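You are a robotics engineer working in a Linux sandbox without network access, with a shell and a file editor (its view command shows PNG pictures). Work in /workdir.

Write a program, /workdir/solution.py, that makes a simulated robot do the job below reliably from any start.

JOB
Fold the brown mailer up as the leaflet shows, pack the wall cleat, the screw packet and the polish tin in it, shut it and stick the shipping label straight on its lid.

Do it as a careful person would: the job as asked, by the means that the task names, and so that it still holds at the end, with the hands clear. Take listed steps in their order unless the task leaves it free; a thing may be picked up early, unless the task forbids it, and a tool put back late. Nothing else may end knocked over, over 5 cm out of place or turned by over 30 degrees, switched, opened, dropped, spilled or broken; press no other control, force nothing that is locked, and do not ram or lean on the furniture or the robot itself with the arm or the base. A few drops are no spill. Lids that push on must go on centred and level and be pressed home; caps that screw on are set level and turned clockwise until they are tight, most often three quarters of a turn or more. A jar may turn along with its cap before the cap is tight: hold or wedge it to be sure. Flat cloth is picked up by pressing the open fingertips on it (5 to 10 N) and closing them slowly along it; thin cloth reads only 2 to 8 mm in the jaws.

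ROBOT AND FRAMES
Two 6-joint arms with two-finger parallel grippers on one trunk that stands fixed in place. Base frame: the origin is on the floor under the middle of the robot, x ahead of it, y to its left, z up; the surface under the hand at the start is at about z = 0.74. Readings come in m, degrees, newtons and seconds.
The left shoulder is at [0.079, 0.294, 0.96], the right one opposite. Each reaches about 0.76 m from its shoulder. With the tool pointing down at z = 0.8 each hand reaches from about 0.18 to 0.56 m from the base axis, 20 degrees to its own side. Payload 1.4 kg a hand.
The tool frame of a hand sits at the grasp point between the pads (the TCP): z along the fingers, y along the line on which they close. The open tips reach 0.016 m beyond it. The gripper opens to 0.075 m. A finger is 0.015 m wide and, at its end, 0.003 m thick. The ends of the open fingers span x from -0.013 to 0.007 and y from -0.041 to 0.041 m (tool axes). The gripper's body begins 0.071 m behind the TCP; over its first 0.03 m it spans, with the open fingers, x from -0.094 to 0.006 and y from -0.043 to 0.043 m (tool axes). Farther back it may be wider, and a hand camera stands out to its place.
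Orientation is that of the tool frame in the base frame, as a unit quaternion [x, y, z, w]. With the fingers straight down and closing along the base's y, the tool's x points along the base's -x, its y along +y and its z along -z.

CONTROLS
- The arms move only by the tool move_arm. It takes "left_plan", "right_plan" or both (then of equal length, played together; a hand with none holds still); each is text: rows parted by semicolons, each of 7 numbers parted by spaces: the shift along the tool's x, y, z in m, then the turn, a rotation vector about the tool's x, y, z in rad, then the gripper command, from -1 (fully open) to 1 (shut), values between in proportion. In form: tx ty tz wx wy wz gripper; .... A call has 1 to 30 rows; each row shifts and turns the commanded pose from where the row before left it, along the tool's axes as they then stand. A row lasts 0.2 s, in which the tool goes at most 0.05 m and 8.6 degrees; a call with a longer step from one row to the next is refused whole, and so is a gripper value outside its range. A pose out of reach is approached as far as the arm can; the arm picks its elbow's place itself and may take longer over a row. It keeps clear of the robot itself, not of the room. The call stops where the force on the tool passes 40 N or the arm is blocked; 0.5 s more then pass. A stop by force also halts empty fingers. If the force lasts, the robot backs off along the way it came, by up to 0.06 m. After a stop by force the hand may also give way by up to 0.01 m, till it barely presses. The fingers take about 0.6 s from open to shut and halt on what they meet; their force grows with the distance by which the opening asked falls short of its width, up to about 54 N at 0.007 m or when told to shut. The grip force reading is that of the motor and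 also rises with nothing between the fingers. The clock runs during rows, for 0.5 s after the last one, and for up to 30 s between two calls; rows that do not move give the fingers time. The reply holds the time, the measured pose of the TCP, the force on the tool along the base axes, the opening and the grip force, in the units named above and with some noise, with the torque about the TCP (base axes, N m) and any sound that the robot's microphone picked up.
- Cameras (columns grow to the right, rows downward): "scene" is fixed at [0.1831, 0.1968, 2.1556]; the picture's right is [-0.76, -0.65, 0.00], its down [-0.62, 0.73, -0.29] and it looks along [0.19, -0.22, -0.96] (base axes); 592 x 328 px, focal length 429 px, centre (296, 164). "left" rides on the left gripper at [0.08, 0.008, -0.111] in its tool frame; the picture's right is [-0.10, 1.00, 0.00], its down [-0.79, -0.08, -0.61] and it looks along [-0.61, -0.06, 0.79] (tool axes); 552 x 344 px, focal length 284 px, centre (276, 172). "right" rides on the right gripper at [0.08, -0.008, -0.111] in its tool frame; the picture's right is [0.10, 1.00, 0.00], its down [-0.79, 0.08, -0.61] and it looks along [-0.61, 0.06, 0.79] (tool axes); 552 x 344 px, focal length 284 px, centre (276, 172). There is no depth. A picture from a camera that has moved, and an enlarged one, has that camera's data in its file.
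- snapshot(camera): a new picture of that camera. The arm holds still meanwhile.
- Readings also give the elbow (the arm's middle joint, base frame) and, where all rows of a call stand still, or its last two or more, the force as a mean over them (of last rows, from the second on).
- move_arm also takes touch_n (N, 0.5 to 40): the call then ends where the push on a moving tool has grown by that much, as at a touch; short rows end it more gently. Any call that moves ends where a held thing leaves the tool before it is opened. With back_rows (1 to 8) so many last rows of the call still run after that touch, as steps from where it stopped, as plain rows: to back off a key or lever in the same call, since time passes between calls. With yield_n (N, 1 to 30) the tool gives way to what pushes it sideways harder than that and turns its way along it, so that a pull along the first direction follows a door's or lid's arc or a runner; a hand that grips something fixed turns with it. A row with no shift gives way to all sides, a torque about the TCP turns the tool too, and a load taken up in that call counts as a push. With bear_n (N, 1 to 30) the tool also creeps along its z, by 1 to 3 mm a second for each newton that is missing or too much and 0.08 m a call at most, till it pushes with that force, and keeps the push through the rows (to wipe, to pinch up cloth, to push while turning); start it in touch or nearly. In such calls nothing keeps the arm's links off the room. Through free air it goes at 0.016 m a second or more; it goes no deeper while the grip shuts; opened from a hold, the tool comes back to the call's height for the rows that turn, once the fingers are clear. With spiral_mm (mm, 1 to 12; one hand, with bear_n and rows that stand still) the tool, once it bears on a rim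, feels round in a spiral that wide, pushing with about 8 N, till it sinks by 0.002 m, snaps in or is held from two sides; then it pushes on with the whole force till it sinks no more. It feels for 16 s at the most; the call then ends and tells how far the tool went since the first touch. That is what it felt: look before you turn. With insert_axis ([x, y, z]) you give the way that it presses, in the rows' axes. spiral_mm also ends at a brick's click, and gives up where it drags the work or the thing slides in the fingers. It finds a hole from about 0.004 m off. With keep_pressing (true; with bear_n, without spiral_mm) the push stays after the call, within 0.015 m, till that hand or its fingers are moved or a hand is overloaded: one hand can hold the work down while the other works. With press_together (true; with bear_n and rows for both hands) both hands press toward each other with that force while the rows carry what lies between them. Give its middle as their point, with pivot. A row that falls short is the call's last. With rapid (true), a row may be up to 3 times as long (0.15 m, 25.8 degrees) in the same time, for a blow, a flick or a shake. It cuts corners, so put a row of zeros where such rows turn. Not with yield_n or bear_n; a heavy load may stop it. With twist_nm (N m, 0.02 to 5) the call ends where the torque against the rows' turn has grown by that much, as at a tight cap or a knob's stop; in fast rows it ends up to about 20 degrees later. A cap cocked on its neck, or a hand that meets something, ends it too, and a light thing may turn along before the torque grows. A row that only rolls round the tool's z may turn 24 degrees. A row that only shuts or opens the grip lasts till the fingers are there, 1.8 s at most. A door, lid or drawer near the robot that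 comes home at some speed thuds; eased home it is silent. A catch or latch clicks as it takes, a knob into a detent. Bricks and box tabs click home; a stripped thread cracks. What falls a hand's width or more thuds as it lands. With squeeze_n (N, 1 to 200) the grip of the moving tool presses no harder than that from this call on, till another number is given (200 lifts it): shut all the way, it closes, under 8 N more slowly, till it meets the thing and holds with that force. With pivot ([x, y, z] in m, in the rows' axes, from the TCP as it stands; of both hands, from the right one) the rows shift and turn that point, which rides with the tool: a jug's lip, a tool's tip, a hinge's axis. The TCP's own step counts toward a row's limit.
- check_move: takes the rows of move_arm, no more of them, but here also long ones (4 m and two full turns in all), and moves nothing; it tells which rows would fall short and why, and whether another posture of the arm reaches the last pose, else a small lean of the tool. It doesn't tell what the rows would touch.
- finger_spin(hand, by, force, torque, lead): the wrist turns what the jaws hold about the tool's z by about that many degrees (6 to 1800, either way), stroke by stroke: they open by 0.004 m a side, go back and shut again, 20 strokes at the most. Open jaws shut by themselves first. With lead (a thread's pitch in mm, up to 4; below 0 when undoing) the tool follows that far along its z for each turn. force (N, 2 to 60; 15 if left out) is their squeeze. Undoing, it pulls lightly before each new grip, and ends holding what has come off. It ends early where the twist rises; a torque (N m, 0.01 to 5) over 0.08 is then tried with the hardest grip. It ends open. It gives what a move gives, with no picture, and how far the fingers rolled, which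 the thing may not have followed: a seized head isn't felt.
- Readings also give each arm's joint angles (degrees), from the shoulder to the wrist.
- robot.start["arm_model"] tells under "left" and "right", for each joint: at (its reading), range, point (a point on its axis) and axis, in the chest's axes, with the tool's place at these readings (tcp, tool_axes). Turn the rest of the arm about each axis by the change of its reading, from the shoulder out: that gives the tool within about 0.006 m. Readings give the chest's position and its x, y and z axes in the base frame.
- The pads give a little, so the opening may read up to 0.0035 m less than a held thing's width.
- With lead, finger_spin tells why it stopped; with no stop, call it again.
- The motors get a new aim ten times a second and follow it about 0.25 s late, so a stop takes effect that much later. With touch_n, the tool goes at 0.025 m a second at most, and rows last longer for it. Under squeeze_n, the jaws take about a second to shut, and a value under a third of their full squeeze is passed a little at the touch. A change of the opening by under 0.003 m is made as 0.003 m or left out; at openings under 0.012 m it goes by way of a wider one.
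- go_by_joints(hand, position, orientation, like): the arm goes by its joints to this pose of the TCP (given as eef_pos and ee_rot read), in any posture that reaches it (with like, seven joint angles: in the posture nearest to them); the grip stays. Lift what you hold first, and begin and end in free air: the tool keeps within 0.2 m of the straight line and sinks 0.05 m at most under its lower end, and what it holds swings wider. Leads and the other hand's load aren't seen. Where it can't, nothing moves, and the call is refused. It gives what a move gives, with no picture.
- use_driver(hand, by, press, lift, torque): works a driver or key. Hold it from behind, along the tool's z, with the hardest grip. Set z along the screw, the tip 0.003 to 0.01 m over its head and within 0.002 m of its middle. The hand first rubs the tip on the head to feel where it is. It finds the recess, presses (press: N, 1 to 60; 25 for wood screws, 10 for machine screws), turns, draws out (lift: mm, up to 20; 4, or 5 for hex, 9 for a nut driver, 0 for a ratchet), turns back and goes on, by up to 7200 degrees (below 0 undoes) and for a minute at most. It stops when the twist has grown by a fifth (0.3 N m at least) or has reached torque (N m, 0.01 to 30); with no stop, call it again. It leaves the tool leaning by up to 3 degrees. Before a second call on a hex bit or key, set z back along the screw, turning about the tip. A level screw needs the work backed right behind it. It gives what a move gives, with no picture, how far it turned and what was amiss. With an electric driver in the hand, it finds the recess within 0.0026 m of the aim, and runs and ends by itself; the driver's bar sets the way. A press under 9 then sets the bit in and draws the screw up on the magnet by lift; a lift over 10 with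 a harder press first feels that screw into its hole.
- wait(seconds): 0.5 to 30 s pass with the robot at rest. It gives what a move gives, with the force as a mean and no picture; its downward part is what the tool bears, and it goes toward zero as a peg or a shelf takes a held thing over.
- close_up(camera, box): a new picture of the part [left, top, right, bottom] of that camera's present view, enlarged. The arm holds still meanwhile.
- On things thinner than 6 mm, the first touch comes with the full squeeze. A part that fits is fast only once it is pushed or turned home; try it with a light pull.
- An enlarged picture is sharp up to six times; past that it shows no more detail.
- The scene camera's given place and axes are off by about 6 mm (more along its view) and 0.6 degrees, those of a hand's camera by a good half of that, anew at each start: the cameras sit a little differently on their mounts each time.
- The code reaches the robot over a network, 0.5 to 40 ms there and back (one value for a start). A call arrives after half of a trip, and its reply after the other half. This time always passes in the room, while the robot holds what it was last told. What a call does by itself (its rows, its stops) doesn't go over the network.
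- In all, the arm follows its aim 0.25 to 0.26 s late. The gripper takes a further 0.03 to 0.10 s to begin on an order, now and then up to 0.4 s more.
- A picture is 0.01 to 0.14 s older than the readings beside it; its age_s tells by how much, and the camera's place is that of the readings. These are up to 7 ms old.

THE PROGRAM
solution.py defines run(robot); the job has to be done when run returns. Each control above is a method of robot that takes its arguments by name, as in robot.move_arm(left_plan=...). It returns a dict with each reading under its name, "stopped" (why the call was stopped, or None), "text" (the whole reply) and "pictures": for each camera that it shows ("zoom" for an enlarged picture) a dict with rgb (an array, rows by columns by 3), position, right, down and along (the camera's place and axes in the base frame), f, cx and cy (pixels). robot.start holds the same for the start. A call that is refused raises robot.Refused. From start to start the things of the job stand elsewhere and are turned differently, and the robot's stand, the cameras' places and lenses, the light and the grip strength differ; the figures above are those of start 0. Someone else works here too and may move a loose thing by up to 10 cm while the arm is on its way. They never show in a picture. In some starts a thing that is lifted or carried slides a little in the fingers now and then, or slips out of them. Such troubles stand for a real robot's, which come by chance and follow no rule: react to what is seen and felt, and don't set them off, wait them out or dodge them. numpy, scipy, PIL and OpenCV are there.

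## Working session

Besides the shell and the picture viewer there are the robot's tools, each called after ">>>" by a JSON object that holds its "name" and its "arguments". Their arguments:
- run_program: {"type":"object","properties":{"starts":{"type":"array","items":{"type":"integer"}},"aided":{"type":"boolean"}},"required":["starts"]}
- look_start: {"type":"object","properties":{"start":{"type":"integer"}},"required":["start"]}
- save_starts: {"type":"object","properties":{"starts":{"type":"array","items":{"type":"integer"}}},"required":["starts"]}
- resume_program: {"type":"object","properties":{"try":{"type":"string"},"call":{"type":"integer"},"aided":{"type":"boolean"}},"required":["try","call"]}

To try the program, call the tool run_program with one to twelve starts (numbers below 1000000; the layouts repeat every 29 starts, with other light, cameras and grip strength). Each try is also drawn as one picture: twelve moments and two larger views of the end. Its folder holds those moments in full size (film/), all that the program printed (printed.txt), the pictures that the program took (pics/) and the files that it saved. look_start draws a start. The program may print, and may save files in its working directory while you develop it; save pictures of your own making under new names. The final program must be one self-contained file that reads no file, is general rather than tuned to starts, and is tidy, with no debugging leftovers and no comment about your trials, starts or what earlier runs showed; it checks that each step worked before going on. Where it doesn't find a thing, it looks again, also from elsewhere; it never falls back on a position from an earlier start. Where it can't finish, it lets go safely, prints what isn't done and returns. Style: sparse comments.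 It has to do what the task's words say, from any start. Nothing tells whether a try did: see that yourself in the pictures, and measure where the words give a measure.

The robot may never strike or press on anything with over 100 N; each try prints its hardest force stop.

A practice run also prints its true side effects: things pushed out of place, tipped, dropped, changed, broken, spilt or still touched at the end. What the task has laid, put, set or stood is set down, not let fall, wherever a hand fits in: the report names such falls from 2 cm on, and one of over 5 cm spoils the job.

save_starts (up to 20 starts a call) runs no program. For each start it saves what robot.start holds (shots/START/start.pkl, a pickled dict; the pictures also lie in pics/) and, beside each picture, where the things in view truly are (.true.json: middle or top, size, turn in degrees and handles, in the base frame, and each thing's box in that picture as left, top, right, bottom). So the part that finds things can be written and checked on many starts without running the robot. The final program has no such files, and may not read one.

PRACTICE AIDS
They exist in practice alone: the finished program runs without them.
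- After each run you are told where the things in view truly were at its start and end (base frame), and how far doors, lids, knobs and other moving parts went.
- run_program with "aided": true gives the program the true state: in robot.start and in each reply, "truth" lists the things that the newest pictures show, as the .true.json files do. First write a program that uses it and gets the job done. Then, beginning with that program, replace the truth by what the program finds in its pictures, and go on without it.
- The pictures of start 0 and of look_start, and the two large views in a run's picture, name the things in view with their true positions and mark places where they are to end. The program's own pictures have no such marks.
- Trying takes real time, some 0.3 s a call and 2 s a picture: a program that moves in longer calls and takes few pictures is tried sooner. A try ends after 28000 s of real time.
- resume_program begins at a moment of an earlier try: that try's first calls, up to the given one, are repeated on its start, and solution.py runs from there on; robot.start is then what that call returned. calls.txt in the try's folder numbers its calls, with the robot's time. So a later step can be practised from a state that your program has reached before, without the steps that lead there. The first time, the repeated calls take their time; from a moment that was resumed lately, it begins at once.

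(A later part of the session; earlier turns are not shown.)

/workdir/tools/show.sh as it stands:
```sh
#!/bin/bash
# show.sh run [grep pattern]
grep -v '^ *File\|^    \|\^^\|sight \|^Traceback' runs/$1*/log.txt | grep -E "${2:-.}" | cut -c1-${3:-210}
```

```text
truly, parts that move: brown mailer right outer wall turns from 90 (shut) to 0 (open) degrees: 0 at the start, 0 to 90.4 on the way, 89.7 at the end; brown mailer left front ear turns from 90 (shut) to 0 (open) degrees: -0 at the start, -43.6 to 172 on the way, 89.6 at the end; brown mailer right wall top turns from 90 (shut) to 0 (open) degrees: 0 at the start, 0 to 98 on the way, 80.4 at the end; brown mailer right inner wall turns from 90 (shut) to 0 (open) degrees: 0 at the start, -0.1 to 112.4 on the way, 99 at the end; brown mailer right front ear turns from 90 (shut) to 0 (open) degrees: -0 at the start, -43.6 to 172 on the way, 89.6 at the end; brown mailer right back ear turns from 90 (shut) to 0 (open) degrees: 0 at the start, 0 to 172 on the way, 89.6 at the end; brown mailer left outer wall turns from 90 (shut) to 0 (open) degrees: 0 at the start, 0 to 90.4 on the way, 89.7 at the end; brown mailer front wall turns from 90 (shut) to 0 (open) degrees: 0 at the start, 0 to 150.8 on the way, 89.3 at the end
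DONE 536

start 11: the program ran to its end; ended at 1188 s after 676 calls; force stops 1, the hardest at 40 N; side effects: none; picture: runs/088_start11/film.png
truly, at the start (base frame, m): brown mailer middle [0.49, -0.072, 0.741], turned 62.0 degrees; wall cleat middle [0.38, 0.352, 0.748], turned 88.0 degrees; brown mailer inside top [0.486, -0.071, 0.743], turned 62.0 degrees; screw packet middle [0.516, 0.238, 0.748], turned -106.0 degrees; polish tin middle [0.411, 0.249, 0.748], turned 123.0 degrees; shipping label middle [0.428, -0.39, 0.815], turned -64.0 degrees; label feeder middle [0.458, -0.375, 0.777], turned -64.0 degrees; brown mailer left inner wall middle [0.391, -0.261, 0.741], turned to 0.0 degrees (shut 90.0, open 0.0); brown mailer left wall top middle [0.408, -0.228, 0.741], turned to 0.0 degrees (shut 90.0, open 0.0); brown mailer left outer wall middle [0.426, -0.195, 0.741], turned to 0.0 degrees (shut 90.0, open 0.0); fence lock lever middle [0.64, 0.51, 0.935], turned to -0.0 degrees (shut 0.0, open 75.0); brown mailer left back ear middle [0.342, -0.141, 0.741], turned to 0.0 degrees (shut 90.0, open 0.0); brown mailer left front ear middle [0.517, -0.233, 0.741], turned to -0.0 degrees (shut 90.0, open 0.0); brown mailer left lid wing middle [0.259, -0.084, 0.741], turned to 0.0 degrees (shut 90.0, open 0.0); brown mailer right lid wing middle [0.368, 0.125, 0.741], turned to 0.0 degrees (shut 90.0, open 0.0)
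truly, at the end (base frame, m): brown mailer middle [0.383, -0.021, 0.741], turned -74.0 degrees; wall cleat middle [0.383, 0.329, 0.748], turned 103.0 degrees; brown mailer inside top [0.387, -0.02, 0.743], turned -74.0 degrees; screw packet middle [0.57, 0.35, 0.748], turned -91.0 degrees; polish tin middle [0.489, 0.342, 0.748], turned -133.0 degrees; shipping label middle [0.428, -0.39, 0.815], turned -64.0 degrees; brown mailer left lid wing middle [0.415, 0.111, 0.875], turned to 0.3 degrees (shut 90.0, open 0.0); label feeder middle [0.458, -0.375, 0.777], turned -64.0 degrees; brown mailer right front ear middle [0.376, -0.127, 0.775], turned to 89.2 degrees (shut 90.0, open 0.0); brown mailer left wall top middle [0.356, 0.075, 0.811], turned to 81.6 degrees (shut 90.0, open 0.0); brown mailer right inner wall middle [0.443, -0.226, 0.742], turned to -0.0 degrees (shut 90.0, open 0.0); brown mailer right lid wing middle [0.48, -0.116, 0.875], turned to 0.2 degrees (shut 90.0, open 0.0); brown mailer right wall top middle [0.432, -0.19, 0.742], turned to -0.0 degrees (shut 90.0, open 0.0); brown mailer left outer wall middle [0.355, 0.079, 0.776], turned to 89.7 degrees (shut 90.0, open 0.0); brown mailer left inner wall middle [0.357, 0.072, 0.777], turned to 97.7 degrees (shut 90.0, open 0.0); brown mailer right outer wall middle [0.422, -0.153, 0.742], turned to 0.0 degrees (shut 90.0, open 0.0)
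truly, parts that move: brown mailer left inner wall turns from 90 (shut) to 0 (open) degrees: 0 at the start, 0 to 110.6 on the way, 97.7 at the end; brown mailer left wall top turns from 90 (shut) to 0 (open) degrees: 0 at the start, -0.1 to 97.9 on the way, 81.6 at the end; brown mailer left outer wall turns from 90 (shut) to 0 (open) degrees: 0 at the start, -1.1 to 90.4 on the way, 89.7 at the end; fence lock lever turns from 0 (shut) to 75 (open) degrees: -0 at the start, -0 to -0 on the way, -0 at the end; brown mailer left back ear turns from 90 (shut) to 0 (open) degrees: 0 at the start, 0 to 172 on the way, 89.6 at the end; brown mailer left front ear turns from 90 (shut) to 0 (open) degrees: -0 at the start, -21.2 to 172 on the way, 89.6 at the end; brown mailer left lid wing turns from 90 (shut) to 0 (open) degrees: 0 at the start, 0 to 0.5 on the way, 0.3 at the end; brown mailer right lid wing turns from 90 (shut) to 0 (open) degrees: 0 at the start, 0 to 0.4 on the way, 0.2 at the end
FAILED fold_sides 673 Trouble('the side walls do not get rolled in')
```

```bash
cd /workdir; tools/show.sh 088_start4 . 170 | sed -n '8,34p'; echo; tools/show.sh 088_start14 . 170 | sed -n '8,30p'; echo;  tools/show.sh 088_start5 'shove|end|seen|Look|stage' 200 | head -40
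```

```text
[49]   sh tin 0.90 [389.6 346. ] 90 | [393. 343. 748.] -48.0
[52]    cleat 0 False | [231. 339. 748.] 93.0
[55]    cleat 0.74 [231.1 335.8] 92 | [231. 339. 748.] 93.0
[58]    cleat 0.89 [240.2 342.8] 93 | [231. 339. 748.] 93.0
[59] seen [293.2 -34.3] -84.3 0.86 | (292 -35 -84 0) 
[59] stage wall cleat [ 40. -20.   0.]
Looking again, as no hand reaches the thing to slide it
[69] tight travel left 11.8
[72]    cleat 0.74 [232.3 336.2] 93 | [231. 339. 748.] 93.0
[72]   packet 0.90 [437.9 224.3] 110 | [437. 225. 748.] 112.0
[72]   sh tin 0.91 [390.6 345.4] 87 | [393. 343. 748.] -48.0
[75]    cleat 0 False | [231. 339. 748.] 93.0
[78]    cleat 0.73 [230.9 336. ] 92 | [231. 339. 748.] 93.0
[81]    cleat 0.87 [240.2 342.6] 92 | [231. 339. 748.] 93.0
[82] seen [293.2 -34.3] -84.3 0.85 | (292 -35 -84 0) 
[82] stage wall cleat [ 40. -20.   0.]
Looking again, as no hand reaches the thing to slide it
[92] tight travel left 11.8
[95]    cleat 0.74 [232.3 336.3] 93 | [231. 339. 748.] 93.0
[95]   packet 0.90 [437.9 224.3] 110 | [437. 225. 748.] 112.0
[95]   sh tin 0.91 [390.6 345.8] 90 | [393. 343. 748.] -48.0
[98]    cleat 0 False | [231. 339. 748.] 93.0
[101]    cleat 0.72 [231.2 336.3] 91 | [231. 339. 748.] 93.0
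[104]    cleat 0.87 [241.1 342.4] 92 | [231. 339. 748.] 93.0
[105] seen [293.2 -34.3] -84.3 0.85 | (292 -35 -84 0) 
[105] stage wall cleat [ 40. -20.   0.]
Looking again, as no hand reaches the thing to slide it

[49]   sh tin 0.84 [510.3 191.1] 101 | [509. 192. 748.] -177.0
[50] seen [339.   50.8] -116.0 0.95 | (339 52 -116 0) 
[50] stage wall cleat [40. 20.  0.]
Looking again, as no hand reaches the thing to slide it
[53]    cleat 0.81 [228.4 310. ] 39 | [228. 311. 748.] -141.0
[53]   packet 0.92 [505.3 373.2] 121 | [509. 370. 748.] -59.0
[53]   sh tin 0.84 [510.3 191.1] 101 | [509. 192. 748.] -177.0
[54] seen [339.   50.8] -116.0 0.94 | (339 52 -116 0) 
[54] stage wall cleat [40. 20.  0.]
Looking again, as no hand reaches the thing to slide it
[57]    cleat 0.81 [228.1 309.9] 39 | [228. 311. 748.] -141.0
[57]   packet 0.91 [505.2 373.1] 121 | [509. 370. 748.] -59.0
[57]   sh tin 0.84 [510.3 191.1] 101 | [509. 192. 748.] -177.0
[58] seen [339.   50.8] -116.0 0.94 | (339 52 -116 0) 
[58] stage wall cleat [40. 20.  0.]
Looking again, as no hand reaches the thing to slide it
[61]    cleat 0.82 [228.2 309.8] 39 | [228. 311. 748.] -141.0
[61]   packet 0.92 [505.3 373.1] 121 | [509. 370. 748.] -59.0
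[61]   sh tin 0.84 [510.3 191.1] 101 | [509. 192. 748.] -177.0
[62] seen [339.   50.8] -116.0 0.94 | (339 52 -116 0) 
[62] stage wall cleat [40. 20.  0.]
Looking again, as no hand reaches the thing to slide it
[65]    cleat 0.81 [228.2 309.9] 40 | [228. 311. 748.] -141.0

[40] seen [538.9 -94.7] 79.6 0.88 | (538 -93 80 0) 
[53] seen [538.9 -94.7] 79.6 0.89 | (538 -93 80 0) 
[53] stage wall cleat [330. 402.]
[75] seen [538.9 -94.7] 79.6 0.89 | (538 -93 80 0) 
[75] stage screw packet [310. 332.]
[95] seen [538.9 -94.7] 79.6 0.89 | (538 -93 80 0) 
[103] shove 36 36 [-0.4 -0.7 -1.1] [-3.7  3.8 10.2] 39 [ 0.2 -0.7 -3.4] [-1.6 -0.3 -0.5] [-2.5 -1.2 15.7] 27 [ 1.9 -0.5 -1.7]
[105]   end [-3.9 -5.9 -0.1] [ 3.6 -1.6  3.4] [-3.2  8.7 -0.2] [5.5 2.7 6.9] [352.   0.] -90.0
[114] seen [461.9 -31.5] 123.5 0.79 | (460 -30 124 0) 
[122] shove 28 28 [ 0.2  0.7 -1.5] [-0.5  0.5  8.2] 27 [ 0.6 -1.3 -3.3] [-1.6 -0.9 -0.3] [-1.2 -2.3 15.3] 27 [ 0.5  1.7 -1.3]
[124]   end [ -0.9 -11.2  -0.1] [-2.2  4.3  3.4] [4.  1.6 0.9] [3.4 6.1 6.5] [352.   0.] -90.0
[133] seen [389.4 -16.3] 144.5 0.64 | (388 -15 145 0) 
[141] shove 23 27 [-0.5  0.5 -1.6] [-0.2 -0.2  9. ] 15 [ 0.  -0.6 -3.8] [-1.  -1.3 -0.1] [-3.1 -1.8 13. ] 27 [ 1.3  1.6 -0.9]
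[143]   end [-1.9 -5.8 -0.8] [-2.2  6.4  7.4] [ 6.  13.1  2.3] [-4.3 -3.6  3.1] [357.2  24.3] -113.9
[150] seen [339.8 -10.9] 151.1 0.55 | (338 -10 151 0) 
[158] shove 20 27 [-1.   0.7 -0.9] [ 0.7 -0.5  5.6] 15 [ 0.3 -1.  -2.7] [-1.7 -0.7 -0.1] [-3.  -2.1 12.4] 27 [ 1.2  1.5 -1.1]
[160]   end [-4.1 -8.9 -0.5] [-2.8  4.3  3.5] [ 2.  14.5  0.9] [-5.3 -3.8  1.7] [367.2  39.9] -131.6
[167] seen [325.7 -12.6] 154.7 0.56 | (324 -12 155 0) 
[175] shove 24 51 [-0.3  1.4 -0.7] [-5.7  4.8 13.6] 39 [ 1.9 -1.2 -2. ] [-0.3  0.3  0.4] [-2.3 -4.8 13.7] 39 [ 1.2  1.2 -0.2]
[177]   end [ -9.7 -12.4  -2. ] [-6.8  5.7  2. ] [-1.  13.5  3.5] [-1.2 -1.7  1.7] [515.6 -61.3] 46.6
[186] seen [288.4  43.8] 158.8 0.53 | (286 45 159 0) 
[194] shove 12 46 [-0.2  0.6 -0.7] [-1.9  2.1 10.8] 39 [ 2.7 -1.6 -0.7] [-0.   0.1  0.1] [-2.  -3.3  8.6] 15 [-0.5  1.  -1.7]
[196]   end [ -2.2 -11.1   0.6] [-7.9  4.3  1.4] [ 2.9 12.1  0.5] [-0.8 -4.   5.7] [501.5 -12.5] 97.1
[203] seen [307.9  55.2] 162.0 0.52 | (306 56 162 0) 
[213] shove 20 30 [-0.8  0.8 -1.7] [-1.6  2.5 10.5] 15 [ 2.9 -3.5 -3.4] [-0.9 -0.3 -0.4] [-3.  -2.7 11. ] 15 [ 1.  -0.5 -3.4]
[215]   end [-0.6 -2.1 -1.1] [0.3 5.6 6.9] [3.2 8.6 1. ] [-5.4 -7.5  6.7] [399.9  22.8] -135.5
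[224] seen [369.3  36.7] 180.0 0.71 | (367 38 -180 0) 
[232] shove 20 20 [-1.4  0.7 -1.5] [ 2.3 -1.4  9. ] 15 [ 1.1 -0.7 -3.3] [-0.7 -1.  -0.2] [-0.  -0.5  8.6] 15 [-0.1  1.6 -2.6]
[233]   end [-0.7 -4.2 -0.8] [0.6 4.2 7.7] [14.1 12.5  1.7] [-6.5 -5.2  2. ] [352.  -0.] -90.0
[240] seen [351.   40.3] -171.0 0.68 | (349 42 -171 0) 
[249] shove 19 19 [ 0.4  1.  -1.4] [ 0.7 -1.2  7.3] 15 [ 3.5 -0.8 -3.1] [ 0.1 -1.  -0.3] [-0.4 -0.6 10.4] 15 [ 0.4  0.8 -2.1]
[251]   end [ 1.8  0.  -1.4] [ 1.8 -5.6  6.1] [ 8.7 15.7  0.6] [-3.5 -4.2  3.5] [352.  -0.] -90.0
[260] seen [314.3  24.8] -149.6 0.72 | (313 26 -149 0) 
[269] shove 14 14 [-0.7  0.  -1.3] [ 1.4 -0.6  6.2] 15 [ 2.6 -1.4 -2.7] [-0.4 -0.7 -0.5] [-1.6 -1.4  9.3] 15 [-0.3  1.6 -2.5]
[271]   end [ 2.1  0.3 -1.4] [ 5.1 -3.2  5.9] [6.3 6.8 0.4] [6.9 0.1 5.2] [352.  -0.] -90.0
[278] seen [282.8  -2.4] -139.3 0.66 | (281 -1 -139 0) 
[287] shove 12 12 [ 0.7 -0.3 -1. ] [-1.5  1.6  5.7] 15 [ 3.3 -2.  -2.7] [ 0.2 -0.6 -0. ] [0.5 0.2 6. ] 15 [ 0.9  1.7 -2.3]
[289]   end [ 1.2  0.5 -1.6] [-3.1 -3.9  7.9] [ 6.8 15.9  1.1] [-4.5 -4.1  2.6] [352.  -0.] -90.0
[296] seen [280.4   5.5] -135.8 0.68 | (279 7 -136 0) 
[305] shove 13 13 [ 0.1 -0.7 -1.1] [-2.6  2.8  5.7] 15 [ 2.5 -3.4 -1.5] [-0.1 -0.1 -0.2] [-0.5 -0.6  9.4] 15 [ 0.2  1.2 -2.2]
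```

```bash
cd /workdir && for s in 8 11; do echo == $s; awk '/^CK 1/{f=1} /^CK 2/{f=0} f' runs/088_start$s/log.txt | grep -E 'shove|end|seen|Look|stage' | cut -c1-170 | head -24; done; grep -il "start5\b" /dev/null; ls -d runs/*start5 runs/*start34 2>/dev/null
```

```text
== 8
[50] seen [543.   28.9] 130.8 0.85 | (543 27 131 0) 
[50] stage screw packet [-60.  40.   0.]
[57] shove 4 4 [-1.  -0.5 -2.3] [-7.4  1.5  8.4] 39 [ 0.3 -0.4 -2.3]
[58]   end [-1.2  2.2 -2.7] [ 5.  -1.3  4.7] [600.3 258.2] 145.6
[64] seen [543.   28.9] 130.8 0.85 | (543 27 131 0) 
[64] stage wall cleat [380. 357.]
[84] seen [543.  29.] 130.7 0.87 | (543 27 131 0) 
[93] shove 26 26 [-3.5  1.6 -0.9] [-6.7  3.6  8.1] 27 [-1.8  0.4 -1.7] [-1.  -0.3 -1. ] [-1.  -0.6  8.8] 15 [ 0.5 -0.4 -1.8]
[95]   end [ 3.2 -2.1  0.5] [ 0.4 -5.7  6.8] [ 4.8 13.8  0.2] [-6.6 -6.8  4.7] [352.   0.] -90.0
[104] seen [414.4  19.9] -178.8 0.66 | (414 18 -179 0) 
[112] shove 18 18 [-0.6  0.5 -1.2] [-4.2  1.6  7.9] 15 [ 1.5  0.8 -2.9] [-0.8 -1.5 -0.6] [-1.6 -2.2  9.1] 15 [-0.8  0.7 -2.1]
[114]   end [ 8.  -2.2 -0.8] [ 0.4 -4.7 10. ] [ 3.2  6.6 -0.5] [-3.9 -5.2  5.8] [352.   0.] -90.0
[123] seen [367.2  14.7] -131.7 0.75 | (367 13 -132 0) 
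[131] shove 9 9 [-1.1 -0.2 -0.9] [ 0.6 -1.4  7.8] 15 [ 0.7  1.5 -1.7] [-1.4 -1.3 -0.8] [ 0.5 -0.6 11.9] 15 [-1.6  1.6 -2. ]
[132]   end [ 4.3  1.6 -0.7] [ 2.8 -3.9  5.9] [ 2.3  7.5 -0.7] [ 0.7 -1.5  3.6] [352.   0.] -90.0
[141] seen [351.8   8.2] -104.6 0.76 | (351 6 -105 0) 
[149] shove 6 6 [-1.1  0.4 -0.9] [ 1.2 -1.4  8.4] 15 [ 0.6  0.7 -2.7] [-0.2 -1.4 -0.9] [ 0.6 -0.2  7.9] 15 [-1.6  1.2 -1.7]
[150]   end [ 5.3  0.4 -1.2] [ 1.6 -5.3  7. ] [-0.2  9.6 -0.1] [-1.5 -3.3  3.6] [352.  -0.] -90.0
[157] seen [350.3   6.2] -97.2 0.74 | (350 4 -97 0) 
[165] shove 4 4 [-1.3  0.9 -0.8] [ 0.4 -1.7  6. ] 15 [ 1.9  1.  -1.9] [ 0.7 -0.8 -0.7] [-2.6 -2.   6.7] 15 [ 0.5  1.4 -1.2]
[166]   end [ 1.   2.4 -0.7] [ 2.3 -5.5  6.1] [ 1.1 12.3  0.7] [-3.  -3.2  1.9] [352.   0.] -90.0
[173] seen [349.7   7.5] -94.4 0.72 | (349 6 -94 0) 
== 11
[50] seen [491.3 -75. ] 62.4 0.87 | (490 -72 62 0) 
[50] stage polish tin [490. 342.]
[70] seen [491.4 -75. ] 62.4 0.85 | (490 -72 62 0) 
[70] stage screw packet [570. 352.]
[90] seen [491.4 -75. ] 62.4 0.85 | (490 -72 62 0) 
[98] shove 27 28 [-0.9  0.3 -1.2] [ 0.1 -0.2  8.3] 15 [ 1.1 -0.  -1.5] [-0.9 -0.3 -0.4] [ 2.1  0.4 10.3] 15 [ 0.1  0.6 -2.7]
[100]   end [  7.2 -10.8  -0.7] [-6.3  5.8  5.5] [7.9 3.7 1. ] [ 2.4 -4.9 10.3] [352.3  -5.9] -84.3
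[109] seen [390.2 -37.1] 8.4 0.62 | (388 -34 8 0) 
[117] shove 20 20 [-0.3  0.1 -1.3] [-2.5  2.1  7.4] 15 [ 1.1 -0.9 -1.1] [-0.6  1.1 -0.3] [ 2.1  1.3 10.7] 15 [ 0.6 -0.8 -2.3]
[118]   end [ 12.7 -13.    0.1] [-6.3  4.5  1.9] [8.7 5.7 0.8] [ 1.3 -5.3 10.8] [352.  -0.] -90.0
[125] seen [350.1 -23.3] -6.2 0.62 | (348 -20 -6 0) 
[132] shove 25 25 [-3.4  2.2 -1.1] [-1.1  0.9 10.2] 27 [0. 0. 0.] [-1.5  0.2 -0.3] [-3.1 -1.8  9.7] 15 [ 0.2 -1.6 -1.9]
[134]   end [ 4.1 -5.3 -0.7] [ 7.4 -0.3  3.8] [13.1  8.2  0.5] [7.4 1.3 9.4] [352.  -0.] -90.0
[141] seen [339.8 -11.2] -11.7 0.62 | (338 -8 -12 0) 
[149] shove 22 22 [-1.7  0.6 -1.2] [ 1.4 -0.7  7.3] 15 [ 1.4 -0.8 -0.4] [-1.5  0.  -0.2] [-1.5 -0.4 10.3] 15 [ 0.8 -2.3 -1.6]
[151]   end [ 4.7 -6.4 -3.2] [ 8.  -0.3  3.8] [ 3.5  2.5 -0.9] [5.3 2.4 7.8] [352.  -0.] -90.0
[160] seen [274.   34.9] -37.5 0.60 | (272 38 -38 0) 
[160] stage wall cleat [ 240. -120.    0.]
[166] shove 14 14 [ 2.3  1.1 -0. ] [-4.6 -1.4 15.7] 39 [2.4 0.2 0. ]
[168]   end [  1.  -17.2  -4.5] [-5.3  0.5  1.8] [616.  263.6] 98.4
[174] seen [274.1  34.9] -37.5 0.59 | (272 38 -38 0) 
[180] shove 15 15 [-2.9  1.3 -1.1] [-0.8  1.4  9.2] 15 [0. 0. 0.] [-1.3  0.6  0.8] [-2.1 -2.5  9.7] 15 [0. 0. 0.]
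[182]   end [ 1.3 -2.6 -1.7] [6.4 2.4 7.2] [ 2.9  2.6 -0.1] [6.2 2.8 7.8] [352.  -0.] -90.0
[189] seen [285.7  -9.3] -37.6 0.63 | (284 -6 -38 0) 
runs/070_start5
runs/072_start5
runs/075_start5
runs/077_start5
runs/078_start5
runs/079_start5
runs/088_start5
```

View /workdir/runs/088_start5/film.png

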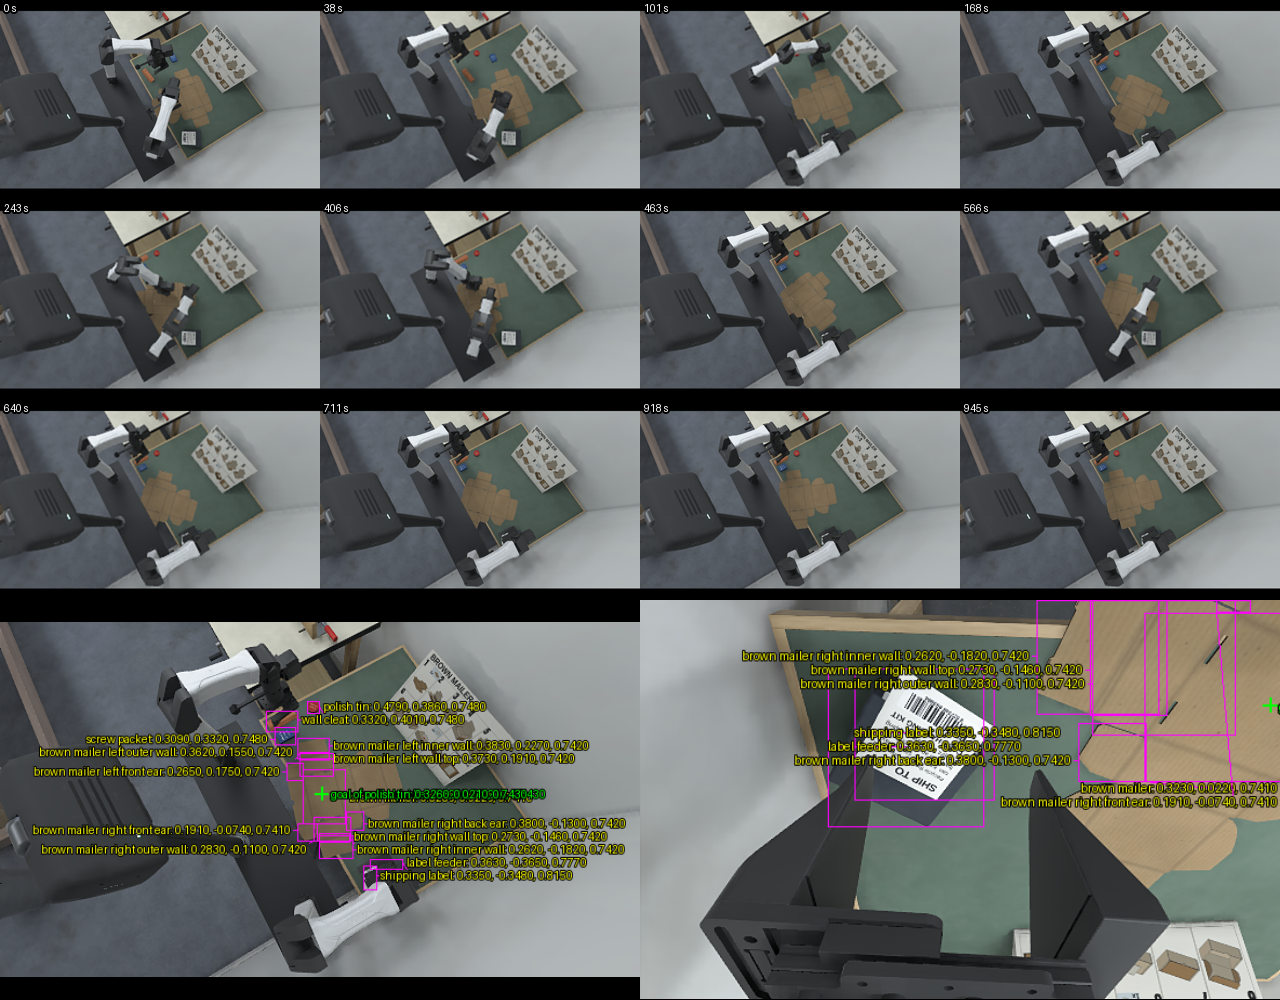

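```bash
cd /workdir && for r in 078 079; do echo == $r; tools/show.sh ${r}_start5 'shove|end|seen|Look|stage' 170 | head -16; done; ls -d src* ; for s in 0 1 6 9 12 17 20 23 25 28; do echo -n "$s: "; awk '/^CK 1/{f=1} /^CK 2/{f=0} f' runs/087_start$s/log.txt | grep -c shove; done | paste -s
```

```text
== 078
[258] seen [372.3  -4. ] -89.3 0.82 back=47 | (374 3 -88 0) Rbe=90
[272] seen [378.2  -7.1] -86.5 0.72 front=83 | (380 0 -85 0) Lbe=89
[287] seen [378.8  -7.8] -87.1 0.74 Lfe=92 front=83 | (380 -1 -86 0) Lfe=90 Rbe=90
[301] seen [379.1  -7.4] -86.7 0.68 Rfe=92 front=84 | (381 0 -85 0) Lbe=89 Lfe=90 Rfe=90
[306] seen [382.1  -7. ] -85.3 0.80 back=88 | (384 0 -84 0) back=88 front=84 Lbe=89 Rbe=91 Rfe=90
[326] seen [382.4  88.1] -90.4 0.70 back=89 front=86 | (382 95 -89 0) back=89 front=87 Lbe=90 Lfe=90 Linner=100 Louter=90 Ltop=80 Rfe=90
[347] seen [371.2 -36.6] -70.9 0.60 lid=1 | (373 -31 -70 0) front=89 Ltop=80 Rbe=90 Rfe=90 Rinner=99 Router=90 Rtop=80
[366] seen [371.1 -36.4] -70.9 0.63 lid=1 | (374 -30 -70 0) front=89 Ltop=80 Rbe=90 Rfe=90 Rinner=99 Router=90 Rtop=80
[386] seen [371.1 -36.4] -70.9 0.63 lid=1 | (374 -30 -70 0) front=89 Ltop=80 Rbe=90 Rfe=90 Rinner=99 Router=90 Rtop=80
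[406] seen [371.  -36.4] -70.9 0.64 lid=1 | (374 -30 -70 0) front=89 Ltop=80 Rbe=90 Rfe=90 Rinner=99 Router=90 Rtop=80
[415] seen [376.8   1.7] -88.8 0.64 lid=1 | (378 8 -87 0) Linner=99 Louter=90 Ltop=80 Rfe=90 Rinner=99 Router=90 Rtop=80
[430] seen [375.6  -0.2] -88.7 0.63 Lwing=93 lid=1 tuck=1 | (377 6 -87 0) Linner=99 Lwing=93 Louter=90 Ltop=80 Rfe=90 Rinner=99 Router=90 Rtop=80
[445] seen [374.9   1. ] -89.8 0.61 Rwing=93 lid=2 tuck=-1 | (376 7 -88 0) Linner=99 Lwing=93 Louter=90 Ltop=80 Rfe=90 Rinner=99 Rwing=93 Router=90 Rtop=80
[463] seen [376.6  -0.6] -88.9 0.61 tuck=34 lid=-15 | (378 6 -88 0) Linner=99 Lwing=93 Louter=90 Ltop=80 Rfe=90 Rinner=99 Rwing=93 Router=90 Rtop=80
Looking again, as the right hand has not got the tuck
[476] seen [377.7  -0.7] -88.3 0.63 tuck=36 lid=-15 | (379 5 -87 0) Linner=99 Lwing=93 Louter=90 Ltop=80 Rfe=90 Rinner=99 Rwing=93 Router=90 Rtop=80
== 079
[415] seen [378.    2.4] -89.0 0.64 lid=1 | (380 9 -88 0) Lfe=90 Louter=90 Ltop=80 Rfe=90 Rinner=99 Router=90 Rtop=81
[430] seen [377.    1.8] -88.6 0.61 Lwing=93 lid=1 tuck=0 | (379 8 -87 0) Lfe=90 Lwing=93 Louter=90 Ltop=80 Rfe=90 Rinner=98 Router=90 Rtop=81
[445] seen [376.6   1.8] -89.4 0.61 Rwing=93 lid=2 tuck=-0 | (378 8 -88 0) Lfe=90 Linner=99 Lwing=93 Louter=90 Ltop=80 Rfe=90 Rwing=93 Router=90 Rtop=81
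[463] seen [378.7   1.2] -88.2 0.61 lid=-15 | (379 7 -87 0) Lfe=90 Linner=99 Lwing=93 Louter=90 Ltop=80 Rfe=90 Rwing=93 Router=90 Rtop=81
[478] seen [376.3   2. ] -87.5 0.52 | (378 8 -86 0) Lfe=90 Linner=99 Lwing=92 Louter=90 Ltop=80 Rfe=90 Rinner=98 Router=90 Rtop=81
[531] seen [376.9   3.3] -88.0 0.55 | (379 9 -86 0) Lfe=90 Linner=99 Lwing=92 Louter=90 Ltop=80 Rfe=90 Rinner=98 Router=90 Rtop=81
src
src_083
src_087
0: 2	1: 4	6: 18	9: 3	12: 1	17: 4	20: 2	23: 11	25: 1	28: 2
```

```bash
cd /workdir && for r in 070 072 075; do echo == $r; ls runs/${r}_start5; cat runs/${r}_start5/log.txt runs/${r}_start5/printed.txt 2>/dev/null| grep -E 'shove|end|seen|Look|stage|mailer' | cut -c1-170 | head -16; done; echo; awk '/^CK 1/{f=1} /^CK 2/{f=0} f' runs/087_start6/log.txt | grep -E 'shove|end|seen|Look|stage' | cut -c1-170 | head -30
```

```text
== 070
calls.txt
ck_1.pkl
film
film.png
log.txt
pics
printed.txt
solution.py
[47] seen [ 534.  -102.1] 78.6 0.88 | (538 -93 80 0) 
[51] seen [ 534.  -102.1] 78.6 0.87 | (538 -93 80 0) 
[51] stage wall cleat [320. 397.]
[66] seen [ 534.  -102.1] 78.5 0.88 | (538 -93 80 0) 
[66] stage screw packet [300. 327.]
[82] seen [ 534.  -102.1] 78.6 0.87 | (538 -93 80 0) 
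[82] stage None None
[84] shove right 34 34 [-0. 60.  3.] [-5.2 -0.6  0. ] [ 0.7 -0.2 15.7]
[87]   end [-4.4 13.9  1.2] [ 1.3 -3.3  0.4] [-3.6  2.4 10.8] [ 0.  0. -9.] [365.   0.] -90.0
[96] seen [487.  -66.6] 90.5 0.75 | (490 -58 92 0) 
[96] stage None None
[98] shove right 32 32 [ 0. 60.  3.] [-6.3 -2.1  0.9] [-5.2 -3.2 10.6]
[101]   end [-1.5 14.3  1.3] [ 1.3 -3.   0.6] [-2.9  2.1  9.6] [ 0.  0. -9.] [365.   0.] -90.0
[108] seen [461.8 -44.4] 96.6 0.75 | (464 -37 98 0) 
[108] stage None None
[110] shove right 31 31 [ 0. 60.  3.] [-6.3 -1.8  1. ] [-3.6 -2.5 10.3]
== 072
calls.txt
ck_1.pkl
film
film.png
log.pkl
log.txt
pics
printed.txt
solution.py
[47] seen [ 533.9 -102.2] 78.6 0.88 | (538 -93 80 0) 
[51] seen [ 533.9 -102.2] 78.6 0.87 | (538 -93 80 0) 
[51] stage wall cleat [320. 397.]
[66] seen [ 533.9 -102.3] 78.5 0.88 | (538 -93 80 0) 
[66] stage screw packet [300. 327.]
[81] seen [ 533.9 -102.2] 78.6 0.87 | (538 -93 80 0) 
[84] shove 25.6 34 [-4.7  4.8  0.3] [ 0.6  0.2 16.5] [-6.6 -3.9  1.2] [-9.9 -5.5 29.5]
[86]   end [5.3 4.6 1.3] [-0.9  6.7 10.6] [ 4.3 -3.6  2.8] [-3.4 -8.4 11.4] [388.9  47.9] -143.0
[95] seen [469.5   1.3] 71.3 0.04 | (437 97 -178 0) 
    self.mailer = observe(self.rig, self.mailer.folded(angles or {}), *free)
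    raise Trouble('the mailer does not look as it should')
<run_path>.Trouble: the mailer does not look as it should
FAILED lay_out 95 Trouble('the mailer does not look as it should')
== 075
calls.txt
ck_1.pkl
film
film.png
log.pkl
log.txt
pics
printed.txt
solution.py
[47] seen [ 533.7 -102.5] 78.5 0.88 | (538 -93 80 0) 
[51] seen [ 533.7 -102.5] 78.5 0.87 | (538 -93 80 0) 
[51] stage wall cleat [320. 397.]
[66] seen [ 533.7 -102.5] 78.5 0.87 | (538 -93 80 0) 
[66] stage screw packet [300. 327.]
[81] seen [ 533.7 -102.5] 78.5 0.88 | (538 -93 80 0) 
[84] shove 34 34 [-4.2  3.6 -1.1] [-8.9  7.  11.9] 39 [-7.2 -3.8 -0.3] [-4.8 -2.7 14.7] 27
[86]   end [ -2.5 -13.7   3.2] [-1.8  2.8  2.8] [-1.9 19.3  1.4] [-5.6 -6.   3.7] [365.   0.] -90.0
[95] seen [475.  -14.8] 125.3 0.81 | (477 -6 126 0) 
[98] shove 29 29 [-4.8  5.5 -1.4] [-0.5 -0.3 10.9] 27 [-5.3 -5.6 -0. ] [-2.6 -1.5 16. ] 27
[100]   end [ -6.6 -15.5   0.8] [-0.6  0.9  0.9] [ 4.9 16.6  2.3] [-6.4 -5.4  4. ] [365.   0.] -90.0
[109] seen [414.5   8.3] 143.4 0.71 | (416 15 145 0) 
[112] shove 28 28 [-4.4  2.7 -1. ] [ 4.4 -2.3  9.4] 15 [-4.1 -4.  -0. ] [ 0.  -0.6 14.5] 15
[114]   end [  1.4 -18.4   0.9] [-2.6  3.8  1.1] [9.3 1.8 0.1] [4.7 6.8 7.5] [365.   0.] -90.0
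[123] seen [384.5  33.4] 163.9 0.62 | (385 40 165 0) 
[126] shove 24 24 [-4.2  2.4 -1.1] [ 2.8 -2.4  8.5] 15 [-3.8 -4.1  0. ] [-0.3 -0.3 12.1] 15

[50] seen [438.5 -44.9] -122.8 0.85 | (439 -43 -123 0) 
[50] stage wall cleat [380. 307.]
[66] seen [438.5 -44.9] -122.8 0.85 | (439 -43 -123 0) 
[66] stage polish tin [490. 297.]
[83] seen [438.4 -45. ] -122.8 0.87 | (439 -43 -123 0) 
[83] stage screw packet [-120.  180.    0.]
[88] shove 12 12 [ 2.5 -0.1 -1.6] [-5.5  1.9  7. ] 39 [-0.2 -0.7 -3.5]
[90]   end [-18.2   8.7 -16.3] [ 6.3  0.1 -2. ] [566.  258.1] 173.0
[96] seen [438.4 -44.9] -122.8 0.87 | (439 -43 -123 0) 
[96] stage screw packet [-120.  180.    0.]
[106] shove 12 12 [ -9.4   3.  -15.8] [-6.1  2.4  3.7] 39 [ 0.1 -1.2 -9.1]
[108]   end [ -9.6   5.  -16.5] [ 5.1 -3.6 -0.3] [566.  258.1] 173.0
[114] seen [438.4 -45. ] -122.8 0.86 | (439 -43 -123 0) 
[114] stage screw packet [-120.  200.    0.]
[123] shove 11 11 [-3.1  0.5 -6.7] [ 0.3 -0.1  9.1] 39 [ 3.3 -2.7 -9. ]
[124]   end [-11.    6.5 -16.4] [ 6.3 -1.2  0.6] [573.  276.3] 173.1
[130] seen [438.4 -44.9] -122.8 0.87 | (439 -43 -123 0) 
[130] stage screw packet [-120.  200.    0.]
[140] shove 11 11 [-12.2   4.3 -15.2] [ 2.  -0.6  3.6] 39 [14.7 -5.5 -8.5]
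[141]   end [-12.1   6.6 -16.5] [ 6.3 -1.7  0.4] [573.  276.3] 173.1
[147] seen [438.5 -45. ] -122.8 0.87 | (439 -43 -123 0) 
[147] stage screw packet [-120.  200.    0.]
[157] shove 11 11 [-10.1   2.9 -15.3] [ 3.  -0.9  3.9] 39 [ 15.6  -5.9 -10.1]
[158]   end [-10.9   5.7 -16.5] [ 6.2 -2.5  0.5] [573.  276.3] 173.1
[164] seen [438.5 -44.9] -122.8 0.85 | (439 -43 -123 0) 
[164] stage screw packet [-120.  200.    0.]
[174] shove 11 11 [-16.2   5.  -13.9] [ 1.7 -0.3  0.3] 39 [14.1 -5.2 -2.9]
[175]   end [-21.7   8.6 -16.1] [ 5.4 -1.4 -1.1] [573.  276.3] 173.1
[181] seen [438.5 -44.9] -122.8 0.86 | (439 -43 -123 0) 
[181] stage screw packet [-120.  200.    0.]
```

```bash
cd /workdir && awk '/^CK 3/{f=1} f' runs/088_start7/log.txt | grep -v '^ *File\|^    \|\^^' | cut -c1-190 | head -120 | grep -v 'held\|behind\| 150 \|open\|free\| 90 [lr]' | head -75
```

```text
CK 3 189 t 309.7
[195]   down r [  24.5 -111.6    4.6] [-1.3  0.1  2. ] w60.0 
[196] beyond -3.5 -3.7 [-11.1  -4.1   2.8]
[197]   edge r [ 24.3 -98.5  22.8] [-6.8 -1.9 -5.8] w60.7 
[198]   lifted r [ 30.  -72.6  64.5] [-6.5 -3.7 -0.2] w36.2 
[200]   out r [  29.6 -110.7   12.1] [-1.1  1.1  2.6] w60.2 
[201]   swept r [ 35.4 -13.1  36.7] [-8.1 -3.6 11.1] w33.6 
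[202]   set r [ 35.2 -12.7  36.4] [-8.  -2.1  9.8] w33.8 
[205] seen [384.9  -5.4] -84.0 0.78 front=82 | (385 -6 -84 0) Lbe=89
[213]   shut l [ 75.  -63.   37.5] [ 2.5 -0.7 -0.1] w7.0 
[219] seen [386.3  -6.4] -85.5 0.54 | (387 -7 -85 0) Lbe=89 Lfe=90
[228]   shut r [ 72.1 -63.3  37.7] [2.2 0.3 0.1] w7.7 
[234] seen [388.  -5.] -84.2 0.57 | (389 -5 -84 0) Lbe=89 Lfe=90 Rfe=90
CK 4 234 t 415.4
[238]   swing56 r [98.1 45.1 49. ] [3.  2.1 7. ] w2.2 
[239]   swing68 r [99.  36.2 44.5] [-0.1  0.5 11.5] w2.2 
[240]   swing79 r [97.1 32.8 38.3] [-2.2  0.6  8.8] w2.2 
[241]   swing90 r [97.6 29.3 31. ] [-1.5 -0.9  6.3] w2.2 
[242] seen [391.7  -1. ] -84.4 0.69 back=88 | (393 -1 -84 0) back=88 front=83 Lbe=89 Rbe=89 Rfe=90
[245]   tilted l [266.3  -8.6  11.1] [-1.6 -0.9  1.5] w0.0 
[246]   under l [232.9 -10.3   9.4] [ 1.1  3.4 -2.5] w0.0 
[249]   168 l [ 89.8 -10.4  79.8] [-3.6  2.5  3.1] w72.0 
[250]   228 l [ 89.7 -10.   38.1] [-1.3  2.2  1.7] w52.3 
[251]   250 l [94.4 -5.1 27.8] [-2.8  0.4  2.8] w23.3 
[253]   shut l [98.7 -5.6 28.9] [-1.9  1.2  0.1] w8.4 
[255]   drag l [99.8 -3.3 18.8] [-5.7  3.3 16.5] w9.1 
[258]   shut l [100.2  -6.9  33.9] [-1.   0.3  0.1] w8.4 
[260]   drag l [100.8  -3.8  18.3] [-4.5  1.2 16.6] w9.1 
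[263]   shut l [100.8  -5.5  37.2] [-2.3  1.1 -0. ] w8.4 
[265]   drag l [101.1  -3.1  19.4] [-4.4  2.1 16.5] w9.1 
[268]   shut l [100.6  -6.   33.7] [-1.6  1.  -0.1] w8.4 
[270]   drag l [101.   -3.7  19.2] [-4.3  1.7 21.1] w9.1 
[273]   shut l [101.1  -6.7  35.7] [-1.6  1.1  0.2] w8.4 
[275]   drag l [101.6  -4.2  19.2] [-5.1  1.8 20.8] w9.1 
[278]   shut l [100.2  -6.   29.4] [-2.   1.4  0. ] w8.4 
[280]   drag l [101.6  -4.2  20.3] [-6.6  2.2 20.5] w8.9 
[283]   shut l [100.5  -6.9  36.6] [-1.3  1.2  0.1] w8.4 
[285]   drag l [101.7  -3.8  19.7] [-6.1  2.  20.8] w9.1 
Looking again, as the tabs of the left wall do not click home
[293] seen [391.   -1.4] -83.9 0.58 back=41 | (393 -1 -84 0) Lbe=90 Lfe=86 Linner=67 Louter=50 Ltop=37 Rfe=88
[295] seen [390.9  -1.4] -83.9 0.57 back=41 | (393 -1 -84 0) Lbe=90 Lfe=86 Linner=67 Louter=50 Ltop=37 Rfe=88
[299]   swing53 r [99.5 48.4 49.5] [-0.6 -2.   5.9] w2.2 
[300]   swing65 r [99.5 38.1 44.8] [-1.  -0.1 12. ] w2.2 
[301]   swing78 r [99.  33.8 38.5] [-2.1 -0.7  7. ] w2.2 
[302]   swing90 r [97.  31.4 33.7] [-1.7 -1.2 12.6] w2.2 
[303] seen [391.   -0.7] -82.5 0.57 back=85 | (392 -1 -82 0) back=85 front=84 Lbe=90 Rbe=91 Rfe=88
[304]   swing93 r [96.9 34.3 36. ] [-0.8 -0.9 12. ] w2.2 
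[305] seen [392.   -0.6] -82.6 0.57 back=83 | (392 -1 -82 0) back=83 front=85 Lbe=90 Rbe=92 Rfe=89
[306]   swing97 r [96.1 36.5 38.9] [ 1.4 -2.  11.9] w2.2 
[307] seen [392.7  -0.9] -82.6 0.55 back=82 | (392 -1 -83 1) back=81 front=87 Lbe=90 Rbe=92 Rfe=89
[310]   tilted l [265.9  -6.9  11.2] [-2.2 -1.4  2.3] w0.0 
[311]   under l [230.3  -8.6  11.1] [ 1.9  0.8 -0.7] w0.0 
[314]   168 l [97.5 -8.3 77.4] [-2.6  3.4  2.2] w72.0 
[315]   228 l [115.9 -11.7  37. ] [-2.3  4.4  3.8] w51.8 
[316]   250 l [103.4  -6.7  26.1] [-1.1 -0.2  2.4] w21.8 
[318]   shut l [98.8 -5.8 28.2] [-1.3  0.6 -0.1] w1.9 
Looking again, as the left wall has not rolled over
[325] seen [382.5  -2.9] -83.0 0.61 back=42 | (384 -3 -83 0) Lbe=92 Lfe=90 Linner=56 Louter=23 Ltop=30 Rfe=84
[327] seen [382.4  -2.9] -82.9 0.61 back=42 | (384 -3 -83 0) Lbe=92 Lfe=90 Linner=56 Louter=23 Ltop=30 Rfe=84
[331]   swing54 r [98.1 49.2 50.3] [3.1 1.4 8.5] w2.2 
[332]   swing66 r [98.7 39.8 45.6] [-0.8 -0.4 13.7] w2.2 
[333]   swing78 r [97.9 36.9 38.8] [-0.9 -1.4  7.8] w2.2 
[334]   swing90 r [96.5 34.  34.9] [-2.9 -0.2 12.2] w2.2 
[335] seen [389.1   0.6] -82.7 0.62 back=85 | (390 1 -83 0) back=85 front=84 Lbe=91 Rbe=90 Rfe=84
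[336]   swing94 r [95.6 35.7 38.2] [-0.1 -0.7 11.9] w2.2 
[337] seen [389.    0.6] -82.7 0.56 back=84 | (390 1 -83 1) back=83 front=85 Lbe=91 Rbe=90 Rfe=84
[338]   swing98 r [95.5 37.6 40.6] [ 1.6 -0.9 12. ] w2.2 
[339] seen [389.1  -0.1] -82.7 0.56 back=83 | (390 1 -83 2) back=81 front=86 Lbe=91 Rbe=91 Rfe=85
[342]   tilted l [265.4  -6.8  12. ] [-0.4  0.5  2.9] w0.0 
[343]   under l [228.8  -9.2  11. ] [ 2.7  1.6 -2.8] w0.0 
[346]   168 l [95.4 -9.8 76.5] [-2.2  3.2  2. ] w72.0 
[347]   228 l [ 98.7 -11.6  35.1] [-1.8  3.5  2.9] w52.1 
[348]   250 l [102.   -8.6  24.7] [ 0.6 -1.5  1.9] w22.1 
[350]   shut l [101.7  -7.6  26.4] [-2.7  1.9  0.3] w1.9 
Looking again, as the left wall has not rolled over
```

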